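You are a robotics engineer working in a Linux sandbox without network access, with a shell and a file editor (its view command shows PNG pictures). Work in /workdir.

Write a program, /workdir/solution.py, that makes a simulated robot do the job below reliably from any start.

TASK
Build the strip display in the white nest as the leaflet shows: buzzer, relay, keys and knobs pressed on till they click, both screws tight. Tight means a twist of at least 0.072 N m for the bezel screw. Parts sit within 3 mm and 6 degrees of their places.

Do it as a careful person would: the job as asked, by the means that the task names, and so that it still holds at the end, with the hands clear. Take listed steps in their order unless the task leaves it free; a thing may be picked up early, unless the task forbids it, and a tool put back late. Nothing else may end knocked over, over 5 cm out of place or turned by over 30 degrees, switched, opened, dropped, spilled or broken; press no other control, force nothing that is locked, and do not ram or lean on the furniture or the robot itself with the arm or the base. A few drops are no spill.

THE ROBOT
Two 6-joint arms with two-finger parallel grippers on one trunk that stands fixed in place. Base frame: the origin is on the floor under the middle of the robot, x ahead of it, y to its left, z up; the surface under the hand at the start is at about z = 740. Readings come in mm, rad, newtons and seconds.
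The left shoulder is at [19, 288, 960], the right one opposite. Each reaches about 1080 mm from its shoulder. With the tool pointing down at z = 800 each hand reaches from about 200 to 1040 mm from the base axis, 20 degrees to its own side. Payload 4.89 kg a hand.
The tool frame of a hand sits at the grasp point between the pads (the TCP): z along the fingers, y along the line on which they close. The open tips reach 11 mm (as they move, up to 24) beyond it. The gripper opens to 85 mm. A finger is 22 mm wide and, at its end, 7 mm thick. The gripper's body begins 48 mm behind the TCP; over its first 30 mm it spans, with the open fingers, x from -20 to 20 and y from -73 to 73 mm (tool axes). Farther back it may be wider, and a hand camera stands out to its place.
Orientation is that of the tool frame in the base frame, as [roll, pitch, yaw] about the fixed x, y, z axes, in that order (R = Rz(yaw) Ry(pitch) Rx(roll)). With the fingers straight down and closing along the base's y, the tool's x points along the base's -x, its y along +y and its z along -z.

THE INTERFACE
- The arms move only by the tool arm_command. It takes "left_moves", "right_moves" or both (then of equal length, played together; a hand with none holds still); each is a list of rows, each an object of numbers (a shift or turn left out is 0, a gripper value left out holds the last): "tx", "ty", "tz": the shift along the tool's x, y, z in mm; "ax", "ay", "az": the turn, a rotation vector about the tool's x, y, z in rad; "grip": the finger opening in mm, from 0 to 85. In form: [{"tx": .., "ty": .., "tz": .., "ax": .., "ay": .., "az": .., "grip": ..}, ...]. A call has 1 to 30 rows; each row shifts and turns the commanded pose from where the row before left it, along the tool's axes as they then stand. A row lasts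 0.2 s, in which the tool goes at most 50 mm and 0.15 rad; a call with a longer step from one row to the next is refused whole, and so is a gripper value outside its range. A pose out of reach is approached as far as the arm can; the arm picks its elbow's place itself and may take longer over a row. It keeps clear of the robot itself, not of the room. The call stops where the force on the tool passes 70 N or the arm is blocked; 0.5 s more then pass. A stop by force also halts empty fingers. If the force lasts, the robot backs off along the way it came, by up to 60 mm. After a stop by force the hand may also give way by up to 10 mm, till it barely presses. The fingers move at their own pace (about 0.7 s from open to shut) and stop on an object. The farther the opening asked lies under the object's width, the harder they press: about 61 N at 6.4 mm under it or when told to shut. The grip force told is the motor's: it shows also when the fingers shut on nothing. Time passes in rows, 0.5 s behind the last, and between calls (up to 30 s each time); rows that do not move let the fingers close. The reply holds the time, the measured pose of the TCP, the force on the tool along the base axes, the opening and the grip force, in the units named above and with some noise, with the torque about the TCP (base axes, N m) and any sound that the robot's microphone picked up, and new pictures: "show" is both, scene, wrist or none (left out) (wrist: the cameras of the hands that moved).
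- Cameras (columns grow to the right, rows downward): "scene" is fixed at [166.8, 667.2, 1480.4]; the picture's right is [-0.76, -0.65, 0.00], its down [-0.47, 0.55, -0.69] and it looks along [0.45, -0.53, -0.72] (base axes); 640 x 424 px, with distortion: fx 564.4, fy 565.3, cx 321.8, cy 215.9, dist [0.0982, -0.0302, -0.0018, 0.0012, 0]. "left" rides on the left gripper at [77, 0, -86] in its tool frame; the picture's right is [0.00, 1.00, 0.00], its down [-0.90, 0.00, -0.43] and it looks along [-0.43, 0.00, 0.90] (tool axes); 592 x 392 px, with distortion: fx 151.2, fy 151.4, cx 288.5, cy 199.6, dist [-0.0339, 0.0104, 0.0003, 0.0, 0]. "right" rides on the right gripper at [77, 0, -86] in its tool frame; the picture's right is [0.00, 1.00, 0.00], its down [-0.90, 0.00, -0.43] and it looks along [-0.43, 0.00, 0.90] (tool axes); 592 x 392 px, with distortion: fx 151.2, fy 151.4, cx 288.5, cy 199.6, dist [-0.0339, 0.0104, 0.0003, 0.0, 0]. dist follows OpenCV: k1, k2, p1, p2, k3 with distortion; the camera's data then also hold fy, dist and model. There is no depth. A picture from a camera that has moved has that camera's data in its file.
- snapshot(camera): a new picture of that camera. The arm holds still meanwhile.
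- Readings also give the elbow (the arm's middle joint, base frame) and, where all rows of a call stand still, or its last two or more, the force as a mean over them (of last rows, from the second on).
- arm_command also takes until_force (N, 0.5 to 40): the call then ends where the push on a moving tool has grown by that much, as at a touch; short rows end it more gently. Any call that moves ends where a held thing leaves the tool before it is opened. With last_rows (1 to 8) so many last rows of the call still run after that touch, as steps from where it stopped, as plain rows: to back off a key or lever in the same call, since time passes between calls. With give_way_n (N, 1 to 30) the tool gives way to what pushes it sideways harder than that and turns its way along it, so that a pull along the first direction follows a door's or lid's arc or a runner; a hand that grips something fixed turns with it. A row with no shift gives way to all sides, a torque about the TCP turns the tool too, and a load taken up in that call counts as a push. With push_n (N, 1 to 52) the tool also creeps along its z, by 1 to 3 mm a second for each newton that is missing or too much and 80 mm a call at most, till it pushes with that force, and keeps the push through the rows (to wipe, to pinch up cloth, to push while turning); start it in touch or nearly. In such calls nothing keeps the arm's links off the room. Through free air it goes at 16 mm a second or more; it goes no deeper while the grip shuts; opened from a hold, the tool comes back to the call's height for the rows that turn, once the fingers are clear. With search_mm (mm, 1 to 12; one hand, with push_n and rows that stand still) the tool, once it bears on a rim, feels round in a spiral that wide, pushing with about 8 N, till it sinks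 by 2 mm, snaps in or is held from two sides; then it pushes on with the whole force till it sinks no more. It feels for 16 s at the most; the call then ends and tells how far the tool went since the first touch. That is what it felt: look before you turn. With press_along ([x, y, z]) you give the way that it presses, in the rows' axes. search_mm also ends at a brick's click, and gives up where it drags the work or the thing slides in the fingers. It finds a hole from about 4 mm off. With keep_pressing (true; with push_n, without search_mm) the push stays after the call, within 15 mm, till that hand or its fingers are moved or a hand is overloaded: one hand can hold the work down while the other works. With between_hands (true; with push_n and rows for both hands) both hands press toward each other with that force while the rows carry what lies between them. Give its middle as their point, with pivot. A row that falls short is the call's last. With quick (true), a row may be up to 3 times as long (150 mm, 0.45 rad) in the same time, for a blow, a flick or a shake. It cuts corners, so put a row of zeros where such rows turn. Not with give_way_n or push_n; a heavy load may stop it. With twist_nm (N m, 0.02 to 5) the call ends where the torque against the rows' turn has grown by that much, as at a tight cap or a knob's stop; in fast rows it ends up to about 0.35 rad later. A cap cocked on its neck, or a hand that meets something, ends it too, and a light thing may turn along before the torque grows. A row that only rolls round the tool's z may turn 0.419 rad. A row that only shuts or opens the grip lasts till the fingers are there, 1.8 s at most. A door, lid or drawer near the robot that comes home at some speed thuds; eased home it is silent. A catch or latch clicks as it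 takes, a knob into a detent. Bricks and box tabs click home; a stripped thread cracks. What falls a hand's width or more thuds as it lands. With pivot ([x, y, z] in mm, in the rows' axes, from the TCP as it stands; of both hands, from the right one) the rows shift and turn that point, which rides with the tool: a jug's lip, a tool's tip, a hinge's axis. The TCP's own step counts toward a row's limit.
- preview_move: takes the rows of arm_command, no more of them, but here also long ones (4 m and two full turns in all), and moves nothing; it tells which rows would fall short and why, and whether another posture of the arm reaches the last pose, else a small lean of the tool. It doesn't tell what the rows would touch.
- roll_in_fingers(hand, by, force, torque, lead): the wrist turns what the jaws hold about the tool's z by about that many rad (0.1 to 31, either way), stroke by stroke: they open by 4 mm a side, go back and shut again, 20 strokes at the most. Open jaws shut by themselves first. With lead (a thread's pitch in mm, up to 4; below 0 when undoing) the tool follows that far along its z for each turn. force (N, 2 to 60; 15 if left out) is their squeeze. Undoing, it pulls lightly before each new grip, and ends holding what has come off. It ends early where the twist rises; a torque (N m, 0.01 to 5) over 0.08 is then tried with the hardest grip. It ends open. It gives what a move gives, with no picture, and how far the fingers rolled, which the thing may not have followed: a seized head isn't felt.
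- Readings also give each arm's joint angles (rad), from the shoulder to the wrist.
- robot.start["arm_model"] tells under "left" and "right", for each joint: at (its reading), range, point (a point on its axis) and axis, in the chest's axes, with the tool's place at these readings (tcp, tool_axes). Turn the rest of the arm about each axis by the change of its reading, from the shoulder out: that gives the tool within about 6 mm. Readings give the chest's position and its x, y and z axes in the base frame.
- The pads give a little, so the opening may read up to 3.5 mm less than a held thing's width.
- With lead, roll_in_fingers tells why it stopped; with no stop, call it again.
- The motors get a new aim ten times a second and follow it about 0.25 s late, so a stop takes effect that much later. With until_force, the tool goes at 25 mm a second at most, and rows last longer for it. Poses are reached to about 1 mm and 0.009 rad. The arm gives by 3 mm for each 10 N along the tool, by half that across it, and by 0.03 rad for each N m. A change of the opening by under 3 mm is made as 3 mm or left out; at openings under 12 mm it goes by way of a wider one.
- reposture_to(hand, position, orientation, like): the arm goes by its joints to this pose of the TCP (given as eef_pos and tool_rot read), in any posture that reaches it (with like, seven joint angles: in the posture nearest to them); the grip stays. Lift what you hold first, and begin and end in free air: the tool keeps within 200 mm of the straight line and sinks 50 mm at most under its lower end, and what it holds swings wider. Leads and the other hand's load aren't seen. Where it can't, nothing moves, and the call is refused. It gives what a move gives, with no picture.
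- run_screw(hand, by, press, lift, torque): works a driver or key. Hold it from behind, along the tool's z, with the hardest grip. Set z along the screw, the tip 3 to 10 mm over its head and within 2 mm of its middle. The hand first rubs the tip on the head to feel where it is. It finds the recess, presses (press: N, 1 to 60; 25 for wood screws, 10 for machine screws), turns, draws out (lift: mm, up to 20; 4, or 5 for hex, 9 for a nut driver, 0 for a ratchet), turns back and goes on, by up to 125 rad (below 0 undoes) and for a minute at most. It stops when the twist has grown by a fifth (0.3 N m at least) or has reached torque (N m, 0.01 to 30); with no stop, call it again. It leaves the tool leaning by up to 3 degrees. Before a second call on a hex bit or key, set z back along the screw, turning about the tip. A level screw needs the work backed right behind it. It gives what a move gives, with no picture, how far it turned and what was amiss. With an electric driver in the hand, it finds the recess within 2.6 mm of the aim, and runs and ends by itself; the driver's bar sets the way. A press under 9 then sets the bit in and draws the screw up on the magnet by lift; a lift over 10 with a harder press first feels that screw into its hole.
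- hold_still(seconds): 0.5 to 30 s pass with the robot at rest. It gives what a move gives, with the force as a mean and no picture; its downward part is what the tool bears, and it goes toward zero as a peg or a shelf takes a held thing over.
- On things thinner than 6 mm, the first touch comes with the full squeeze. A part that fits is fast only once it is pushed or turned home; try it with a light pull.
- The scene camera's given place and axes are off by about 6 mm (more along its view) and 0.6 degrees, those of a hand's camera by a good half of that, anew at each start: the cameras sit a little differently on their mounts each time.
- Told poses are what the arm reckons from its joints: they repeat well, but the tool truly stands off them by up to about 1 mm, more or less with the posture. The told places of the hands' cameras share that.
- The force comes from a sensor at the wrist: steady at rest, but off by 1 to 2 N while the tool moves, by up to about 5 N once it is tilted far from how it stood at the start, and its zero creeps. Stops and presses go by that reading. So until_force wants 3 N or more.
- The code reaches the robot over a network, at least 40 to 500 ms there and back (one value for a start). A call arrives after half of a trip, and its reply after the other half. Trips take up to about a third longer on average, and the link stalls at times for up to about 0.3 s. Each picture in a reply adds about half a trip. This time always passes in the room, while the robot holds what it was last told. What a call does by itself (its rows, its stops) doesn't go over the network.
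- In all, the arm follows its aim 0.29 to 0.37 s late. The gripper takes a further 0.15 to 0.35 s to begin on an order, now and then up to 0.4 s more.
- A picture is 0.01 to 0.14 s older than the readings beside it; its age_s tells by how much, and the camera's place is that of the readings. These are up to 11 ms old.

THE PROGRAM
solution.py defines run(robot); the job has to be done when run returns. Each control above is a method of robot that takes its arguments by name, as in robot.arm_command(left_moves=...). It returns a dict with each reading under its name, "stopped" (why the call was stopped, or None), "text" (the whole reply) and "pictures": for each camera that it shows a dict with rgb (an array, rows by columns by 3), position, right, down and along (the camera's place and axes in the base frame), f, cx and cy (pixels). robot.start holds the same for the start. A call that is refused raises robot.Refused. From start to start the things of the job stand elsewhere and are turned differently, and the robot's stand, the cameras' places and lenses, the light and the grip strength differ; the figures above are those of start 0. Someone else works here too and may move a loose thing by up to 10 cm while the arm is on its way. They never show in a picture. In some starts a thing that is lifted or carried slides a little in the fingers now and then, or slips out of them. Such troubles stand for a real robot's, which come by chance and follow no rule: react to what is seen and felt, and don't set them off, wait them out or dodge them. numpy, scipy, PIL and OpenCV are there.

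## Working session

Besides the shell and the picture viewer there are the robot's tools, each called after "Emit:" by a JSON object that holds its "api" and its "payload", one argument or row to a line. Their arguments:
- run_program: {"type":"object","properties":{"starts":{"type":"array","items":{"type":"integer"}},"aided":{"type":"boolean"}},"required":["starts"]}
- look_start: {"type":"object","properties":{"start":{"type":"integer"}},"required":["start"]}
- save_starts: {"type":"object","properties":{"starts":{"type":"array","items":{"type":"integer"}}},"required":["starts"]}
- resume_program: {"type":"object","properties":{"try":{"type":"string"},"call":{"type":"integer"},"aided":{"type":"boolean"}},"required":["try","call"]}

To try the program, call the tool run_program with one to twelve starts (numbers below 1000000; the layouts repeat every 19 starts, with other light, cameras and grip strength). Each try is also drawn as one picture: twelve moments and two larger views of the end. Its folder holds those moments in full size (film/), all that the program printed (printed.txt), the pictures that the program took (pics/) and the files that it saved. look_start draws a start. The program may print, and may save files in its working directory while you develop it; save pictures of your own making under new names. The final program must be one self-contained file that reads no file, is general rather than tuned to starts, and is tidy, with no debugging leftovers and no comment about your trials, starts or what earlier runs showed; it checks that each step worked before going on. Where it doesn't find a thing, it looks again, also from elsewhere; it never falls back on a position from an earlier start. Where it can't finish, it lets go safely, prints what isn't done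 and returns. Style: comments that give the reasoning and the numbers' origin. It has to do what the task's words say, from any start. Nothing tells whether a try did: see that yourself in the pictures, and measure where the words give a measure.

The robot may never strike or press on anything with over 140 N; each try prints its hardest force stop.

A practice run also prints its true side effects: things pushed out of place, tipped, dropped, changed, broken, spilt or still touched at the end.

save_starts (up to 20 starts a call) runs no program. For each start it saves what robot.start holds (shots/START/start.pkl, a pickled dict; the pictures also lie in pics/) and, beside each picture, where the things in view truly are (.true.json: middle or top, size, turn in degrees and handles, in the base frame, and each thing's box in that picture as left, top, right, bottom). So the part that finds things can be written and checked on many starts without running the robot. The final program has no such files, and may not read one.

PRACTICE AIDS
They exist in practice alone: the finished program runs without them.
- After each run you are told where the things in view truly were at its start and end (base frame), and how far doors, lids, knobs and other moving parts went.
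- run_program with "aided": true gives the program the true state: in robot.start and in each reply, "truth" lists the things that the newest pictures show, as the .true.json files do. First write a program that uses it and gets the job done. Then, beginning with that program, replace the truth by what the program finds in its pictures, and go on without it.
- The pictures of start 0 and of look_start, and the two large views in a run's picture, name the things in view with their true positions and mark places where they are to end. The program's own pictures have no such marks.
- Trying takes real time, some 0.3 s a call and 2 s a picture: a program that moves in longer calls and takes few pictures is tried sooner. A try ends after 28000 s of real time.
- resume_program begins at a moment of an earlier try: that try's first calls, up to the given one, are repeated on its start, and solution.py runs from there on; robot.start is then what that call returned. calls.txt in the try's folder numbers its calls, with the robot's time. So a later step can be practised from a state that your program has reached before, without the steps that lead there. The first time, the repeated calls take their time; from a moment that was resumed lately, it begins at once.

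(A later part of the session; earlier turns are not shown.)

```bash
cd /workdir && cat dev/s2_parts.py dev/s3_find.py dev/off2.py
```

```text
# ----------------------------------------------------------------------------------------------
# The things. Sizes and tints are measured on the things themselves. Each has its origin under its
# middle, z up and x along the strip, away from the orange tab.
# ----------------------------------------------------------------------------------------------

TABLE = 740.0
NEST_TOP = 12.0
PINS = [(-70.0, -15.0), (-70.0, 15.0), (32.0, -15.0), (32.0, 15.0)]
SWITCHES = {"red key": (50.0, 12.0), "blue key": (50.0, -12.0), "white key": (67.0, 0.0)}
BUZZER_PEG, RELAY_PEG, SCREEN_X = -52.0, -27.5, -19.0
SHAFT_X, SCREW_X = 92.0, 112.0
DRIVER_X, DRIVER_TIP = 42.0, 5.0        # the drivers stand this far from their block's middle, this high
LEAFLET_LEAN = 0.54


def nest_shape():
    s = Shape().box(0, 0, 0, NEST_TOP, 299, 95).rect(-128.5, 0, NEST_TOP, 12, 22)
    for j in (-1, 1):
        for i in (-1, 1):
            s.box(i * 86.7, j * 32.7, NEST_TOP, 17, 62.6, 13.3, "")
        s.box(-129, j * 18.2, NEST_TOP, 17, 13, 13.8, "")
    return s.box(129, 0, NEST_TOP, 17, 13, 50, "")


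def housing_shape():
    s = Shape(2.0).rect(0, 0, 13.6, 239.6, 48.2, sign=1).box(-127.5, 0, 0, 8.3, 11, 18)
    s.box(0, 0, 0, 2, 241, 50, "")
    for i in (-1, 1):
        s.box(0, i * 24.1, 0, 13.5, 241.6, 2, "").box(i * 119.8, 0, 0, 13.5, 2, 50.2, "")
        s.cylinder(i * SCREW_X, 0, 2, 30.8, 5.35).circle(i * SCREW_X, 0, 30.8, 2.1)
    for x, y in PINS:
        s.cylinder(x, y, 2, 28, 2, "")
    return s


def board_shape():
    s = Shape(2.0).box(0, 0, 0, 2, 208, 42.7).box(2.9, 0, 2, 12.1, 22.2, 16.2)
    s.cylinder(BUZZER_PEG, 0, 2, 7.5, 2.3).box(RELAY_PEG, 0, 2, 6, 10.3, 6.1)
    for x, y in SWITCHES.values():
        s.box(x, y, 2, 5.4, 8.6, 8.6)
    for i in (-1, 1):
        s.box(i * SHAFT_X, 0, 2, 8.1, 12.2, 12.2).cylinder(i * SHAFT_X, 0, 8.1, 34, 2.8, "")
    for x, y in PINS:
        s.circle(x, y, 2, 2.35)
    return s


def screen_shape():
    s = Shape(2.0).box(0, 0, 0, 7.5, 114, 43).rect(0, 0, 8, 92, 37.6)
    for x, y in PINS:
        s.circle(x - SCREEN_X, y, 7.5, 2.5)
    return s


def bezel_shape():
    s = Shape(2.0).box(0, 0, 0, 25, 248.3, 57.8).rect(SCREEN_X, 0, 25, 88, 33.7)
    for x, y in SWITCHES.values():
        s.circle(x, y, 25, 6.5)
    for i in (-1, 1):
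        s.circle(i * SHAFT_X, 0, 25, 4.2).circle(i * SCREW_X, 0, 25, 2.66)
    return s


def block_shape():
    """The tool block, with the hand driver that stays in it."""
    return Shape(4.0).box(0, 0, 0, 70, 190, 70, "top side").cylinder(DRIVER_X, 0, 70, 197, 16, "")


def driver_shape():
    """The electric driver, from its tip up."""
    return Shape(2.0).box(0, 0, 108, 223, 40, 40, "top side").cylinder(0, 0, 78, 108, 15, "").cylinder(0, 0, 0, 78, 3, "")


def leaflet_shape():
    """The leaflet's stand, as steps under the leaning face. The origin is on its front edge."""
    s = Shape(6.0)
    back, top = 265 * math.tan(LEAFLET_LEAN), 265
    s.line((0, -209, 0), (0, 209, 0)).line((0, -209, 0), (back, -209, top)).line((0, 209, 0), (back, 209, top))
    for k in range(12):
        s.box(back * (k + 1) / 12 + 100, 0, 0, top * (k + 1) / 12, 200, 418, "")
    return s


def round_shape(radius, height, edges="top foot side"):
    return Shape(1.0).cylinder(0, 0, 0, height, radius, edges)


SHAPES = {
    "nest": nest_shape(), "housing": housing_shape(), "board": board_shape(), "screen": screen_shape(),
    "bezel": bezel_shape(), "block": block_shape(), "driver": driver_shape(), "leaflet": leaflet_shape(),
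    "holder": Shape(2.0).box(0, 0, 0, 13, 90, 40),
    "buzzer": round_shape(7, 10), "spacer": round_shape(6, 11).circle(0, 0, 11, 2.5),
    "relay": Shape(1.0).box(0, 0, 0, 10, 17, 13, "top foot side"), "knob": round_shape(11.3, 15, "top"),
    "screw": round_shape(2, 16, "side").cylinder(0, 0, 16, 20, 4.5, "top foot"),
    **{key: round_shape(5.5, 24) for key in SWITCHES},
}

# Lightness, warmth and greenness against the blue table; anything grey is 0.27 warmer than that.
WHITE, GREY, BLACK = (0.25, 0.27, -0.03), (-0.08, 0.28, -0.04), (-0.8, 0.26, -0.04)
GREEN, ORANGE, YELLOW = (-0.62, 0.08, 0.36), (-0.3, 0.9, -0.1), (-0.1, 1.15, 0.28)
RED, BLUE = (-0.52, 0.95, -0.39), (-0.44, -0.57, -0.14)


def tip_length(gap):
    """How far the finger tips reach beyond the TCP at that opening; they swing on an arc."""
    return float(np.interp(gap, (0, 12, 20, 40, 60, 85), (23.6, 24, 23.7, 22, 18.2, 10.5)))


def hand_shape(gap):
    """What the hand hides from its own camera, in the tool's axes: pads, links, knuckles and palm."""
    tip, s = tip_length(gap), Shape()
    for j in (-1, 1):
        s.box(0, j * (gap / 2 + 3.5), tip - 38, tip, 21, 7, "").box(0, j * (gap / 2 + 9), tip - 45, tip - 25, 15, 8, "")
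        s.box(0, j * (gap / 2 + 7), tip - 55, tip - 38, 38, 14, "").box(0, j * (gap / 2 + 20), tip - 62, tip - 41, 27, 20, "")
        s.box(0, j * (gap / 10 + 38), -80, tip - 57, 38, gap / 5 + 36, "")
    return s.box(0, 0, -100, -56, 50, 70, "")


class Thing:
    def __init__(self, kind, pose):
        self.kind, self.pose, self.shape = kind, pose, SHAPES[kind]

    @property
    def middle(self):
        return apply(self.pose, np.mean(self.shape.bounds, 0))

    @property
    def radius(self):
        return size(self.shape.bounds[1] - self.shape.bounds[0]) / 2

    def distance(self, points):
        return self.shape.distance(apply(inv(self.pose), points))


def align(things, views, covers, sigma, reaches=(4, 2.5, 1.5, 1.5), axes=None):
    """Moves the things together so that their edges lie on the pictures'. Gives the motion and the fit.

    sigma: the expected shift and turn, along these axes (the base's if none) at the first thing's middle."""
    pivot = np.eye(4) if axes is None else axes.copy()
    pivot[:3, 3] = things[0].middle
    near = [c for c in covers if c not in things
            and size(c.middle - pivot[:3, 3]) < c.radius + things[0].radius + 100]
    cameras = [inv(view.pose) for view in views]
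    fixed = [[(view.hand, inv(view.arm.mount))] + [(c.shape, camera @ c.pose) for c in near]
             for view, camera in zip(views, cameras)]

    def motion(values):
        return pivot @ frame(values[:3], values[3:]) @ inv(pivot)

    def scene(values):
        out, moved = [], motion(values)
        for view, camera, hiding in zip(views, cameras, fixed):
            placed = [(thing.shape, camera @ moved @ thing.pose) for thing in things]
            out += [(view, *placed[i], hiding + placed[:i] + placed[i + 1:]) for i in range(len(placed))]
        return out

    found = fit(scene, np.maximum(sigma, 1e-4), reaches)
    return motion(found.values), found


def on_plane(shift, turn):
    """The sigma of a thing that slides and turns on a level surface."""
    return shift, shift, 0.3, 0, 0, turn


# ----------------------------------------------------------------------------------------------
# Finding things in pictures
# ----------------------------------------------------------------------------------------------

# The large things, in the order in which they are sought: the height, length and width of the face that
# shows from above, and its tint (the screen's glass mirrors the lamps, so it has none).
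LARGE = {
    "nest": (12, 299, 95, WHITE), "leaflet": (0, 30, 418, WHITE), "bezel": (25, 248, 58, BLACK),
    "board": (2, 208, 43, GREEN), "housing": (10, 242, 50, GREY), "block": (70, 190, 70, None),
    "holder": (13, 90, 40, WHITE), "screen": (8, 114, 43, None),
}

# Coloured spots that tell one end of a thing from the other.
MARKS = {
    "nest": [((-128.5, 0, 12), ORANGE)], "housing": [((-127.5, 0, 8), ORANGE)],
    "board": [((50, 12, 5), RED), ((50, -12, 5), BLUE)],
    "block": [((-DRIVER_X, 0, z), RED) for z in (125, 170, 220)] + [((DRIVER_X, 0, z), YELLOW) for z in (125, 180)],
}


def bareness(tint):
    """1 on the bare table, also in a shadow, and 0 on anything else."""
    return np.exp(-(size(tint[..., 1:]) / 0.14) ** 2 - (np.minimum(tint[..., 0] + 0.3, 0) / 0.3) ** 2)


def likeness(tint, colour):
    return np.exp(-size((tint - colour) / (0.45, 0.25, 0.2)) ** 2)


def shows_colour(tint, colour):
    """1 where the tint has that strong hue, however light or dark; 0 on grey and on other hues."""
    hue, wanted = (tint - GREY)[..., 1:], unit(np.subtract(colour, GREY)[1:])
    return np.clip(hue @ wanted / 0.35 - 0.2, 0, 1) * np.clip((unit(hue) @ wanted - 0.85) / 0.1, 0, 1) * (bareness(tint) < 0.3)


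def find_table(views):
    """The table's outline, as half planes (nx, ny, d): nx x + ny y < d on the table."""
    points = grid((620, 0), (450, 700), 3, TABLE)
    tint, seen = plan_view(views, points)
    labels, count = ndimage.label(ndimage.binary_opening(seen & (bareness(tint) > 0.45), iterations=4))
    if not count:
        raise Trouble("the table isn't seen")
    bare = points[labels == np.bincount(labels[labels > 0]).argmax()][:, :2]
    corners = cv2.approxPolyDP(cv2.convexHull(bare.astype(np.float32)), 5, True)[:, 0]
    normals = unit(np.roll(corners, -1, 0) - corners) @ np.array([[0, -1], [1, 0]])
    return np.c_[normals, (normals * corners).sum(1)]


def inward(outline, points):
    """How far inside the table's outline these points lie."""
    return (outline[:, 2] - np.asarray(points)[..., :2] @ outline[:, :2].T).min(-1)


def best_places(layers, cells, period):
    """The best few (score, row, column, yaw) for a pattern. layers: maps that are to be high, each with the
    function that says where, given points in the pattern's axes. cells: the maps' grid round the origin."""
    best, best_yaw = np.zeros(layers[0][0].shape, np.float32), np.zeros(layers[0][0].shape)
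    for yaw in np.arange(0, period, 0.07):
        score, turned = 1, apply(at(yaw=-yaw), cells)[..., :2]
        for values, where in layers:
            mask = where(turned).astype(np.float32)
            score = score * cv2.filter2D(values.astype(np.float32), -1, mask / mask.sum(), borderType=cv2.BORDER_CONSTANT)
        best_yaw[score > best] = yaw
        best = np.maximum(best, score)
    peaks = np.argwhere((best == ndimage.maximum_filter(best, 15)) & (best > max(0.06, 0.6 * best.max())))
    return sorted(((best[i, j], i, j, best_yaw[i, j]) for i, j in peaks), reverse=True)[:3]


def marks_match(thing, views):
    """How well the thing's coloured spots show where they should, from 0 to 1."""
    spots = [(apply(thing.pose, [point]), colour) for point, colour in MARKS.get(thing.kind, ())]
    found = [shows_colour(view.tint_at(p)[0], colour) for view in views for p, colour in spots if view.shows(p)[0]]
    return np.mean(found) if found else 0.0


def find_large(kind, views, known, outline, middle=(620, 0), half=(420, 680)):
    """The large thing of that kind, standing on the table in that area; None if it isn't there."""
    height, length, width, colour = LARGE[kind]
    points = grid(middle, half, 4, TABLE + height)
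    tint, seen = plan_view(views, points, known)
    bare, depth = bareness(tint), inward(outline, points)
    filled = (1 - bare) * (1 if colour is None else 0.3 + 0.7 * likeness(tint, colour))

    def outside(p):     # of the leaflet, only the foot of the face counts
        return (np.abs(p - (length / 2 if kind == "leaflet" else 0, 0)) - (length / 2, width / 2)).max(-1)

    def ring(p):
        return (np.abs(outside(p) - 9) < 5) & (p[..., 0] < (length if kind == "leaflet" else np.inf))

    layers = [(np.where(depth < -10, 0, np.where(seen, filled, 0.2)), lambda p: outside(p) < -1),
              (np.where(seen & (depth > 0), bare, 0.7), ring)]
    if kind == "block":
        # Only where a driver stands does its colour show at every height.
        levels = [plan_view(views, grid(middle, half, 4, TABLE + z))[0] for z in (125, 155, 185)]
        red, yellow = (np.mean([shows_colour(level, c) for level in levels], 0) for c in (RED, YELLOW))
        layers[1:] = [(red, lambda p: size(p + (DRIVER_X, 0)) < 20), (yellow, lambda p: size(p - (DRIVER_X, 0)) < 15)]
    cells = grid((0, 0), 4 * (math.hypot(length, width) // 8 + 6), 4, 0)
    best, best_score = None, 0.9
    for match, i, j, yaw in best_places(layers, cells, 2 * PI if kind in ("leaflet", "block") else PI):
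        near = sorted(views, key=lambda view: size(view.eye[:2] - points[i, j, :2]))[:3]
        for turn in (0, PI) if kind in ("nest", "bezel", "board", "housing") else (0,):
            thing = Thing(kind, at(*points[i, j, :2], TABLE, yaw + turn))
            motion, found = align([thing], near, known, on_plane(6, 0.06), (5, 3, 2, 1.5))
            thing.pose = motion @ thing.pose
            score = match + found.share + 0.5 * marks_match(thing, near)
            log("   cand", kind, thing.pose[:2, 3], round(math.degrees(heading(thing.pose[:3, 0]))), round(match, 2), round(found.share, 2), found.count, round(score, 2))
            if score > best_score and found.count > 30:
                best, best_score = thing, score
    return best


"offline helpers for the real program"
import pickle,glob,sys,os,json,time
for f in sorted(glob.glob('/workdir/dev/s[0-9]*.py')): exec(compile(open(f).read(),f,'exec'))
exec(open('/workdir/dev/dbg.py').read())
VERB=True
def log(*a):
    if VERB: print(*a)
_s=open('/workdir/dev/off.py').read()
exec(_s[_s.index('def stack'):_s.index('def ortho')]); exec(_s[_s.index('def truth_of'):])
if 'TOLD_MOUNT' not in globals(): TOLD_MOUNT = np.array([[0, -0.9024, -0.431, 76.8], [1, 0, 0, 0], [0, -0.431, 0.9024, -86.3], [0, 0, 0, 1]])
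class FakeArm:
    def __init__(s,side): s.side=side; s.mount=TOLD_MOUNT.copy(); s.offset=np.zeros(3)
def tapeviews(run,arms=None):
    arms=arms or {s:FakeArm(s) for s in ('left','right')}; out={}
    for n,e in enumerate(read_tape(os.path.basename(glob.glob('/workdir/runs/'+run)[0]))):
        if isinstance(e[2],str): continue
        r=unpack(e[2])
        for side,p in r['pictures'].items():
            if side=='scene' or n==0: continue
            u,_,vt=np.linalg.svd(np.array([p['right'],p['down'],p['along']],float).T); T=np.eye(4); T[:3,:3]=u@vt@TOLD_MOUNT[:3,:3].T; T[:3,3]=r[side+'_eef_pos']
            out[n]=View(p,arms[side],T,r[side+'_finger_gap'])
    return out
def survey_views(s): return list(tapeviews('02[34]_start%d'%s).values())
def draw(view,things,s=2,roi=None,covers=()):
    roi=roi or (0,0,592,392); im=cv2.resize(view.rgb[roi[1]:roi[3],roi[0]:roi[2],::-1].astype(np.uint8),None,fx=s,fy=s,interpolation=cv2.INTER_CUBIC); C=inv(view.pose)
    for t in things:
        uv=seen_edges(view,t.shape,C@t.pose,[(view.hand,inv(view.arm.mount))]+[(c.shape,C@c.pose) for c in covers if c is not t])[2]
        for p in (uv-roi[:2]+.5)*s-.5: cv2.circle(im,(int(round(p[0]*16)),int(round(p[1]*16))),12,(255,0,255),-1,cv2.LINE_AA,4)
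    return im
```

```bash
cd /workdir && cat dev/p3_arm.py dev/dbg.py dev/xlib.py mk.sh
```

```text
# ----------------------------------------------------------------------------------------------
# An arm: its joints, its moves, its camera
# ----------------------------------------------------------------------------------------------

# Fingers straight down, closing along the base's y, the camera on the robot's side.
DOWN = frame(turn=(0, math.pi, 0))

# The hand camera in the tool's axes as the robot's description gives it; calibration refines it.
TOLD_MOUNT = np.array([[0, -0.9024, -0.431, 76.8], [1, 0, 0, 0], [0, -0.431, 0.9024, -86.3], [0, 0, 0, 1]])


class Chain:
    """The arm's joints from robot.start["arm_model"], in the base frame."""

    def __init__(self, model, start):
        chest = np.eye(4)
        chest[:3, :3], chest[:3, 3] = np.array(start["chest axes"]).T, start["chest position"]
        self.used = [i for i, axis in enumerate(model["axis"]) if np.linalg.norm(axis) > 0.5]
        self.zero = np.array(model["at"])[self.used]
        self.range = np.array(model["range"])[self.used]
        self.points = apply(chest, np.array(model["point"])[self.used])
        self.axes = unit(np.array(model["axis"])[self.used] @ chest[:3, :3].T)
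        tool = np.eye(4)
        tool[:3, :3], tool[:3, 3] = np.array(model["tool_axes"]).T, model["tcp"]
        self.tool = chest @ tool

    def forward(self, joints):
        """The tool's pose, and a point on each joint's axis with that axis."""
        T, points, axes = np.eye(4), [], []
        for point, axis, angle in zip(self.points, self.axes, joints - self.zero):
            points.append(apply(T, point))
            axes.append(T[:3, :3] @ axis)
            turn = frame(turn=axis * angle)
            turn[:3, 3] = point - turn[:3, :3] @ point
            T = T @ turn
        return T @ self.tool, np.array(points), np.array(axes)

    def solve(self, goal, joints):
        """The joints for a pose, in the posture of the given ones; None where there are none."""
        joints = joints.copy()
        for _ in range(40):
            T, points, axes = self.forward(joints)
            miss = np.r_[goal[:3, 3] - T[:3, 3], 300 * rotvec(goal @ inv(T))]
            if np.linalg.norm(miss) < 0.5:
                return joints
            J = np.c_[np.cross(axes, T[:3, 3] - points), 300 * axes].T
            step = np.linalg.solve(J.T @ J + 100 * np.eye(len(joints)), J.T @ miss)
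            joints += step * min(1, 0.4 / np.abs(step).max())
        return None

    def easy(self, joints):
        """Clear of the joints' stops, of the stretched arm and of the straight wrist."""
        return bool(np.all(joints > self.range[:, 0] + 0.12) and np.all(joints < self.range[:, 1] - 0.12)
                    and joints[2] > 0.3 and abs(math.sin(joints[4])) > 0.3)


def row_between(a, b):
    step = inv(a) @ b
    return dict(zip(("tx", "ty", "tz", "ax", "ay", "az"), map(float, np.r_[step[:3, 3], rotvec(step)])))


def poses_between(a, b, step=45.0, turn=0.14, extra_roll=0.0):
    """Poses on the straight way from a to b. The tool leans over by the shortest way and rolls about its
    own z; extra_roll (a full turn) sends the roll round the other way."""
    z = (inv(a) @ b)[:3, 2]
    lean = unit(np.cross((0, 0, 1), z)) * math.acos(np.clip(z[2], -1, 1))
    roll = rotvec(inv(a @ frame(turn=lean)) @ b)[2] + extra_roll
    shift = b[:3, 3] - a[:3, 3]
    n = max(1, math.ceil(max(np.linalg.norm(shift) / step, math.hypot(np.linalg.norm(lean), roll) / turn)))
    return [shifted(a @ frame(turn=lean * k / n) @ at(yaw=roll * k / n), shift * k / n) for k in range(1, n + 1)]


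class Arm:
    def __init__(self, robot, side):
        self.robot, self.side = robot, side
        self.chain = Chain(robot.start["arm_model"][side], robot.start)
        self.mount = TOLD_MOUNT.copy()
        self.take(robot.start)
        self.aim = self.pose.copy()     # the commanded pose, from which the next row starts

    def take(self, reply):
        """Keeps what a reply reads for this arm."""
        self.reply = reply
        self.pose = np.eye(4)
        self.pose[:3, :3] = Rotation.from_euler("xyz", reply[self.side + "_tool_rot"]).as_matrix()
        self.pose[:3, 3] = reply[self.side + "_eef_pos"]
        self.joints = np.array(reply[self.side + "_joint angles"])[self.chain.used]
        self.gap = reply[self.side + "_finger_gap"]
        self.force = np.array(reply[self.side + "_wrist_force"])
        self.view = None
        picture = reply.get("pictures", {}).get(self.side)
        if picture is not None:
            # The picture tells its axes with a digit more than the tool's angles have.
            self.view = View(picture, gap=self.gap)
            self.pose[:3, :3] = Rotation.from_matrix((self.view.pose @ inv(TOLD_MOUNT))[:3, :3]).as_matrix()
            self.view.tool, self.view.pose = self.pose.copy(), self.pose @ self.mount
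        return reply

    def follow(self, poses, grip=None, look=False, **options):
        """Sends the tool through these poses, a row each."""
        poses = list(poses) + ([poses[-1]] if look else [])     # a picture is up to 0.14 s old: rest a row
        while poses:
            now, poses = poses[:30], poses[30:]
            rows = [row_between(a, b) for a, b in zip([self.aim] + now, now)]
            if grip is not None:
                rows[0]["grip"], grip = float(grip), None
            show = {"show": "wrist"} if look and not poses else {}
            far = np.linalg.norm(now[-1][:3, 3] - self.aim[:3, 3]) > 15
            self.take(self.robot.arm_command(**{self.side + "_moves": rows}, **options, **show))
            self.aim = now[-1].copy()
            if self.reply["stopped"] or "push_n" in options:
                self.resume()
                break
            if far and not options:
                # The arm stands within a step of its aim, on either side: lean the book-keeping toward it.
                self.aim[:3, 3] += 0.25 * (self.pose[:3, 3] - self.aim[:3, 3])
                self.aim[:3, :3] = (frame(turn=0.25 * rotvec(self.pose @ inv(self.aim))) @ self.aim)[:3, :3]
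        return self.reply

    def resume(self):
        """After the robot has chosen its own end pose, the next row starts from there."""
        if np.linalg.norm(rotvec(self.pose @ inv(self.aim))) > 0.012:
            self.aim = self.pose.copy()
        self.aim[:3, 3] = self.pose[:3, 3]

    def move(self, goal, step=45.0, **options):
        return self.follow(poses_between(self.aim, goal, step), **options)

    def rise(self, height, step=45.0, **options):
        return self.move(shifted(self.aim, (0, 0, height)), step, **options)

    def rest(self, rows=1, **options):
        return self.follow([self.aim] * rows, **options)

    def look(self):
        self.rest(look=True)
        return self.view

    def open_to(self, gap, **options):
        return self.rest(grip=gap, **options)

import pickle
def keep(view,name):
    pickle.dump(dict(rgb=view.rgb.astype(np.uint8),focal=view.focal,centre=view.centre,dist=view.dist,pose=view.pose,tool=view.tool,gap=view.gap),open(name+'.view','wb'))
np.set_printoptions(precision=2,suppress=True,linewidth=170)
def down(x,y,z,yaw=0): return at(x,y,z,yaw)@DOWN
def extra(r):
    L=r['text'].split('\n'); return ' | '.join(l for l in L if not l.startswith(('clock','left_','right_','chest','left joints','right joints','hardest','stops so')))[:260]
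def pack(r):
    r=dict(r); r['pictures']={k:{**p,'rgb':cv2.imencode('.png',np.ascontiguousarray(p['rgb']),[cv2.IMWRITE_PNG_COMPRESSION,1])[1]} for k,p in (r.get('pictures') or {}).items()}; return r
def unpack(r):
    r=dict(r); r['pictures']={k:{**p,'rgb':cv2.imdecode(p['rgb'],-1)} for k,p in r['pictures'].items()}; return r
def read_tape(d):
    out=[]
    with open('/workdir/runs/%s/tape.pkl'%d,'rb') as f:
        while True:
            try: out.append(pickle.load(f))
            except (EOFError,pickle.UnpicklingError): return out
class TapeEnd(BaseException): pass
class Tape:
    def __init__(s,robot,src=None,upto=0,write=True):
        s.robot,s.n,s.upto=robot,0,upto; s.Refused=robot.Refused if robot else type('Refused',(Exception,),{})
        s.old=read_tape(src) if src else None
        s.file=open('tape.pkl','wb') if write else None
        s.start=unpack(s.old[0][2]) if src else robot.start; s.put(('start',{},pack(s.start)))
        global TAPE; TAPE=s
    def put(s,x):
        if s.file: pickle.dump(x,s.file); s.file.flush()
    def __getattr__(s,name):
        def call(**k):
            s.n+=1
            if s.old and s.n<=s.upto:
                if s.n>=len(s.old): raise TapeEnd()
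                e=s.old[s.n]; s.put(e)
                if e[0]!=name or set(e[1])!=set(k): print('TAPE MISMATCH',s.n,name,list(k),e[0],list(e[1]))
                if isinstance(e[2],str): raise s.Refused(e[2])
                return unpack(e[2])
            if s.robot is None: raise TapeEnd()
            try: r=getattr(s.robot,name)(**k)
            except s.Refused as e: s.put((name,k,str(e))); raise
            s.put((name,k,pack(r))); return r
        return call
import builtins
def say(*a):
    if TAPE.robot is None or TAPE.n>TAPE.upto: builtins.print('#%d'%TAPE.n,*a)
print=say
PI=math.pi
def covers(a,v): return [(hand_shape(v.gap),inv(a.mount))]
def calibrate(a,N0):
    V=[]
    for u,v,yaw,z in ((-80,0,0,65),(80,0,0,65),(40,0,-1.57,65),(0,30,0,130),(-40,0,1.57,65)):
        T=N0@at(u,v,z,yaw+math.pi/2)@DOWN@at(-60)
        a.move(T,look=True,grip=85); V.append(a.view)
    a.move(N0@at(0,0,60,math.pi/2)@DOWN,grip=0); a.move(N0@at(0,0,41,math.pi/2)@DOWN); a.rise(-12,.7,until_force=3)
    N0=N0.copy(); N0[2,3]=a.pose[2,3]-tip_length(0)-NEST_TOP; a.rise(40)
    def scene(x):
        M=TOLD_MOUNT@frame(x[:3],x[3:6]); N=N0@at(x[6],x[7],0,x[8])
        return [(v,SHAPES['nest'],inv(v.tool@M)@N,[(hand_shape(v.gap),inv(M))]) for v in V]
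    f=fit(scene,[4,4,4,.01,.01,.01,10,10,.05],(10,7,4,2.5,1.5,1.5)); x=f.values
    a.mount=TOLD_MOUNT@frame(x[:3],x[3:6]); a.nest=N0@at(x[6],x[7],0,x[8]); a.z=a.nest[2,3]; print('mount',a.mount[:3,3],a.nest[:3,3],f.share)
def refine(a,shape,T,sig=(3,3,.3,.05),cov=(),reaches=(5,3,2,1.5,1.5),post=np.eye(4)):
    v=a.view; C=inv(v.pose)
    f=fit(lambda x:[(v,shape,C@T@at(*x)@post,covers(a,v)+[(s,C@P) for s,P in cov])],sig,reaches)
    print('  refine',f.values*[1,1,1,1000],round(f.share,2),f.count); assert f.share>.55; return T@at(*f.values)
def inhand(a,shape,H):
    v=a.view; C=inv(a.mount)
    f=fit(lambda x:[(v,shape,C@H@frame(x[:3],x[3:]),covers(a,v))],[1,1,1,.02,.02,.02],(3,2,1.5,1.5))
    print('  inhand',f.values*[1,1,1,1e3,1e3,1e3],round(f.share,2),f.count); return H@frame(f.values[:3],f.values[3:])
def feasible(a,P):
    q=a.joints
    for T in P:
        q=a.chain.solve(T,q)
        if q is None or not a.chain.easy(q): return False
    return True
def travel(a,G,z=835,**k):
    for ex in (0,2*PI,-2*PI):
        P=[];c=a.aim
        for w,e in ((shifted(c,(0,0,max(0,z-c[2,3]))),0),(shifted(G,(0,0,max(0,z-G[2,3]))),ex),(G,0)):
            P+=poses_between(c,w,extra_roll=e); c=w
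        if feasible(a,P):
            r=a.follow(P,**k); assert not r['stopped'],r['stopped']; return r
    raise Exception('no way %s'%G)
def over(a,name,T,yaw,grip,back=60,z=56):
    travel(a,at(*T[:2,3],a.z+z,yaw)@DOWN@at(-back),look=True,grip=grip); keep(a.view,name+'_over')
def grasp(a,name,T,g,width,under=6.4,grip_at=(0,0,0)):
    travel(a,shifted(g,(0,0,15)),z=790); a.move(g,3,until_force=6)
    r=a.open_to(max(0,width-under),look=True); keep(a.view,name+'_grip'); H=inv(a.pose)@T
    print(name,'gap',a.gap,r[a.side+'_gripper_force'],a.force,H[:3,3]); H[1,3]-=apply(H,grip_at)[1]
    a.rise(30,10); return H
def pick(a,name,T,grip_at,yaw,width,low,under=6.4,kind=None):
    over(a,name,T,yaw(T),width+12); T=refine(a,SHAPES[kind or name],T); T[2,3]=a.z
    if kind or name=='buzzer': T=at(*T[:3,3],yaw(T))
    return grasp(a,name,T,at(*apply(T,grip_at)[:2],a.z+low+tip_length(width),yaw(T))@DOWN,width,under,grip_at)
def where(a,H): return (inv(a.nest)@a.pose@H)[:3,3]
def down_to(a,G,H,hover,depth=6,f=5):
    a.move(shifted(G@inv(H),(0,0,hover)),10); print('  err',(a.pose@H)[:2,3]-G[:2,3],1000*rotvec(a.pose@H@inv(G)))
    r=a.rise(-hover-depth,1,until_force=f); print('  touch',where(a,H),a.force,extra(r)[:20],r.get('heard'))
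def press(a,H,n,rows=5,**k):
    r=a.rest(rows,push_n=n,**k); print('  press',n,where(a,H),a.force,extra(r)); return 'snap' in r['text'] or 'click' in r['text']
def check(a,name,x=0,yaw=math.pi/2,z=85):
    travel(a,a.nest@at(x,0,z,yaw)@DOWN@at(-60),look=True,grip=85); keep(a.view,name+'_in')
def park(a): travel(a,down(480,450 if a.side=='left' else -450,1050,0),z=900 if a.side=='left' else 1050)
def tilt_pose(P,yaw,t,low,z):
    "hand leaning by t (camera up if t>0) with its lowest pad corner at P's xy"
    G=at(0,0,0,yaw)@frame(turn=(0,t,0))@DOWN
    return shifted(G,np.r_[P[:2],z+low]-apply(G,(-10.7*np.sign(t),0,24.2)))
#!/bin/bash
# usage: [R=run:call] mk.sh files...
cd /workdir/dev; cat p0_head.py p1_vision.py p2_parts.py p3_arm.py dbg.py "$@" > ../solution.py
if [ -n "$R" ]; then A="'${R%:*}',${R#*:}"; else A="None"; fi
printf '\n_run=run\ndef run(robot): _run(Tape(robot,%s))\n' "$A" >> ../solution.py
```

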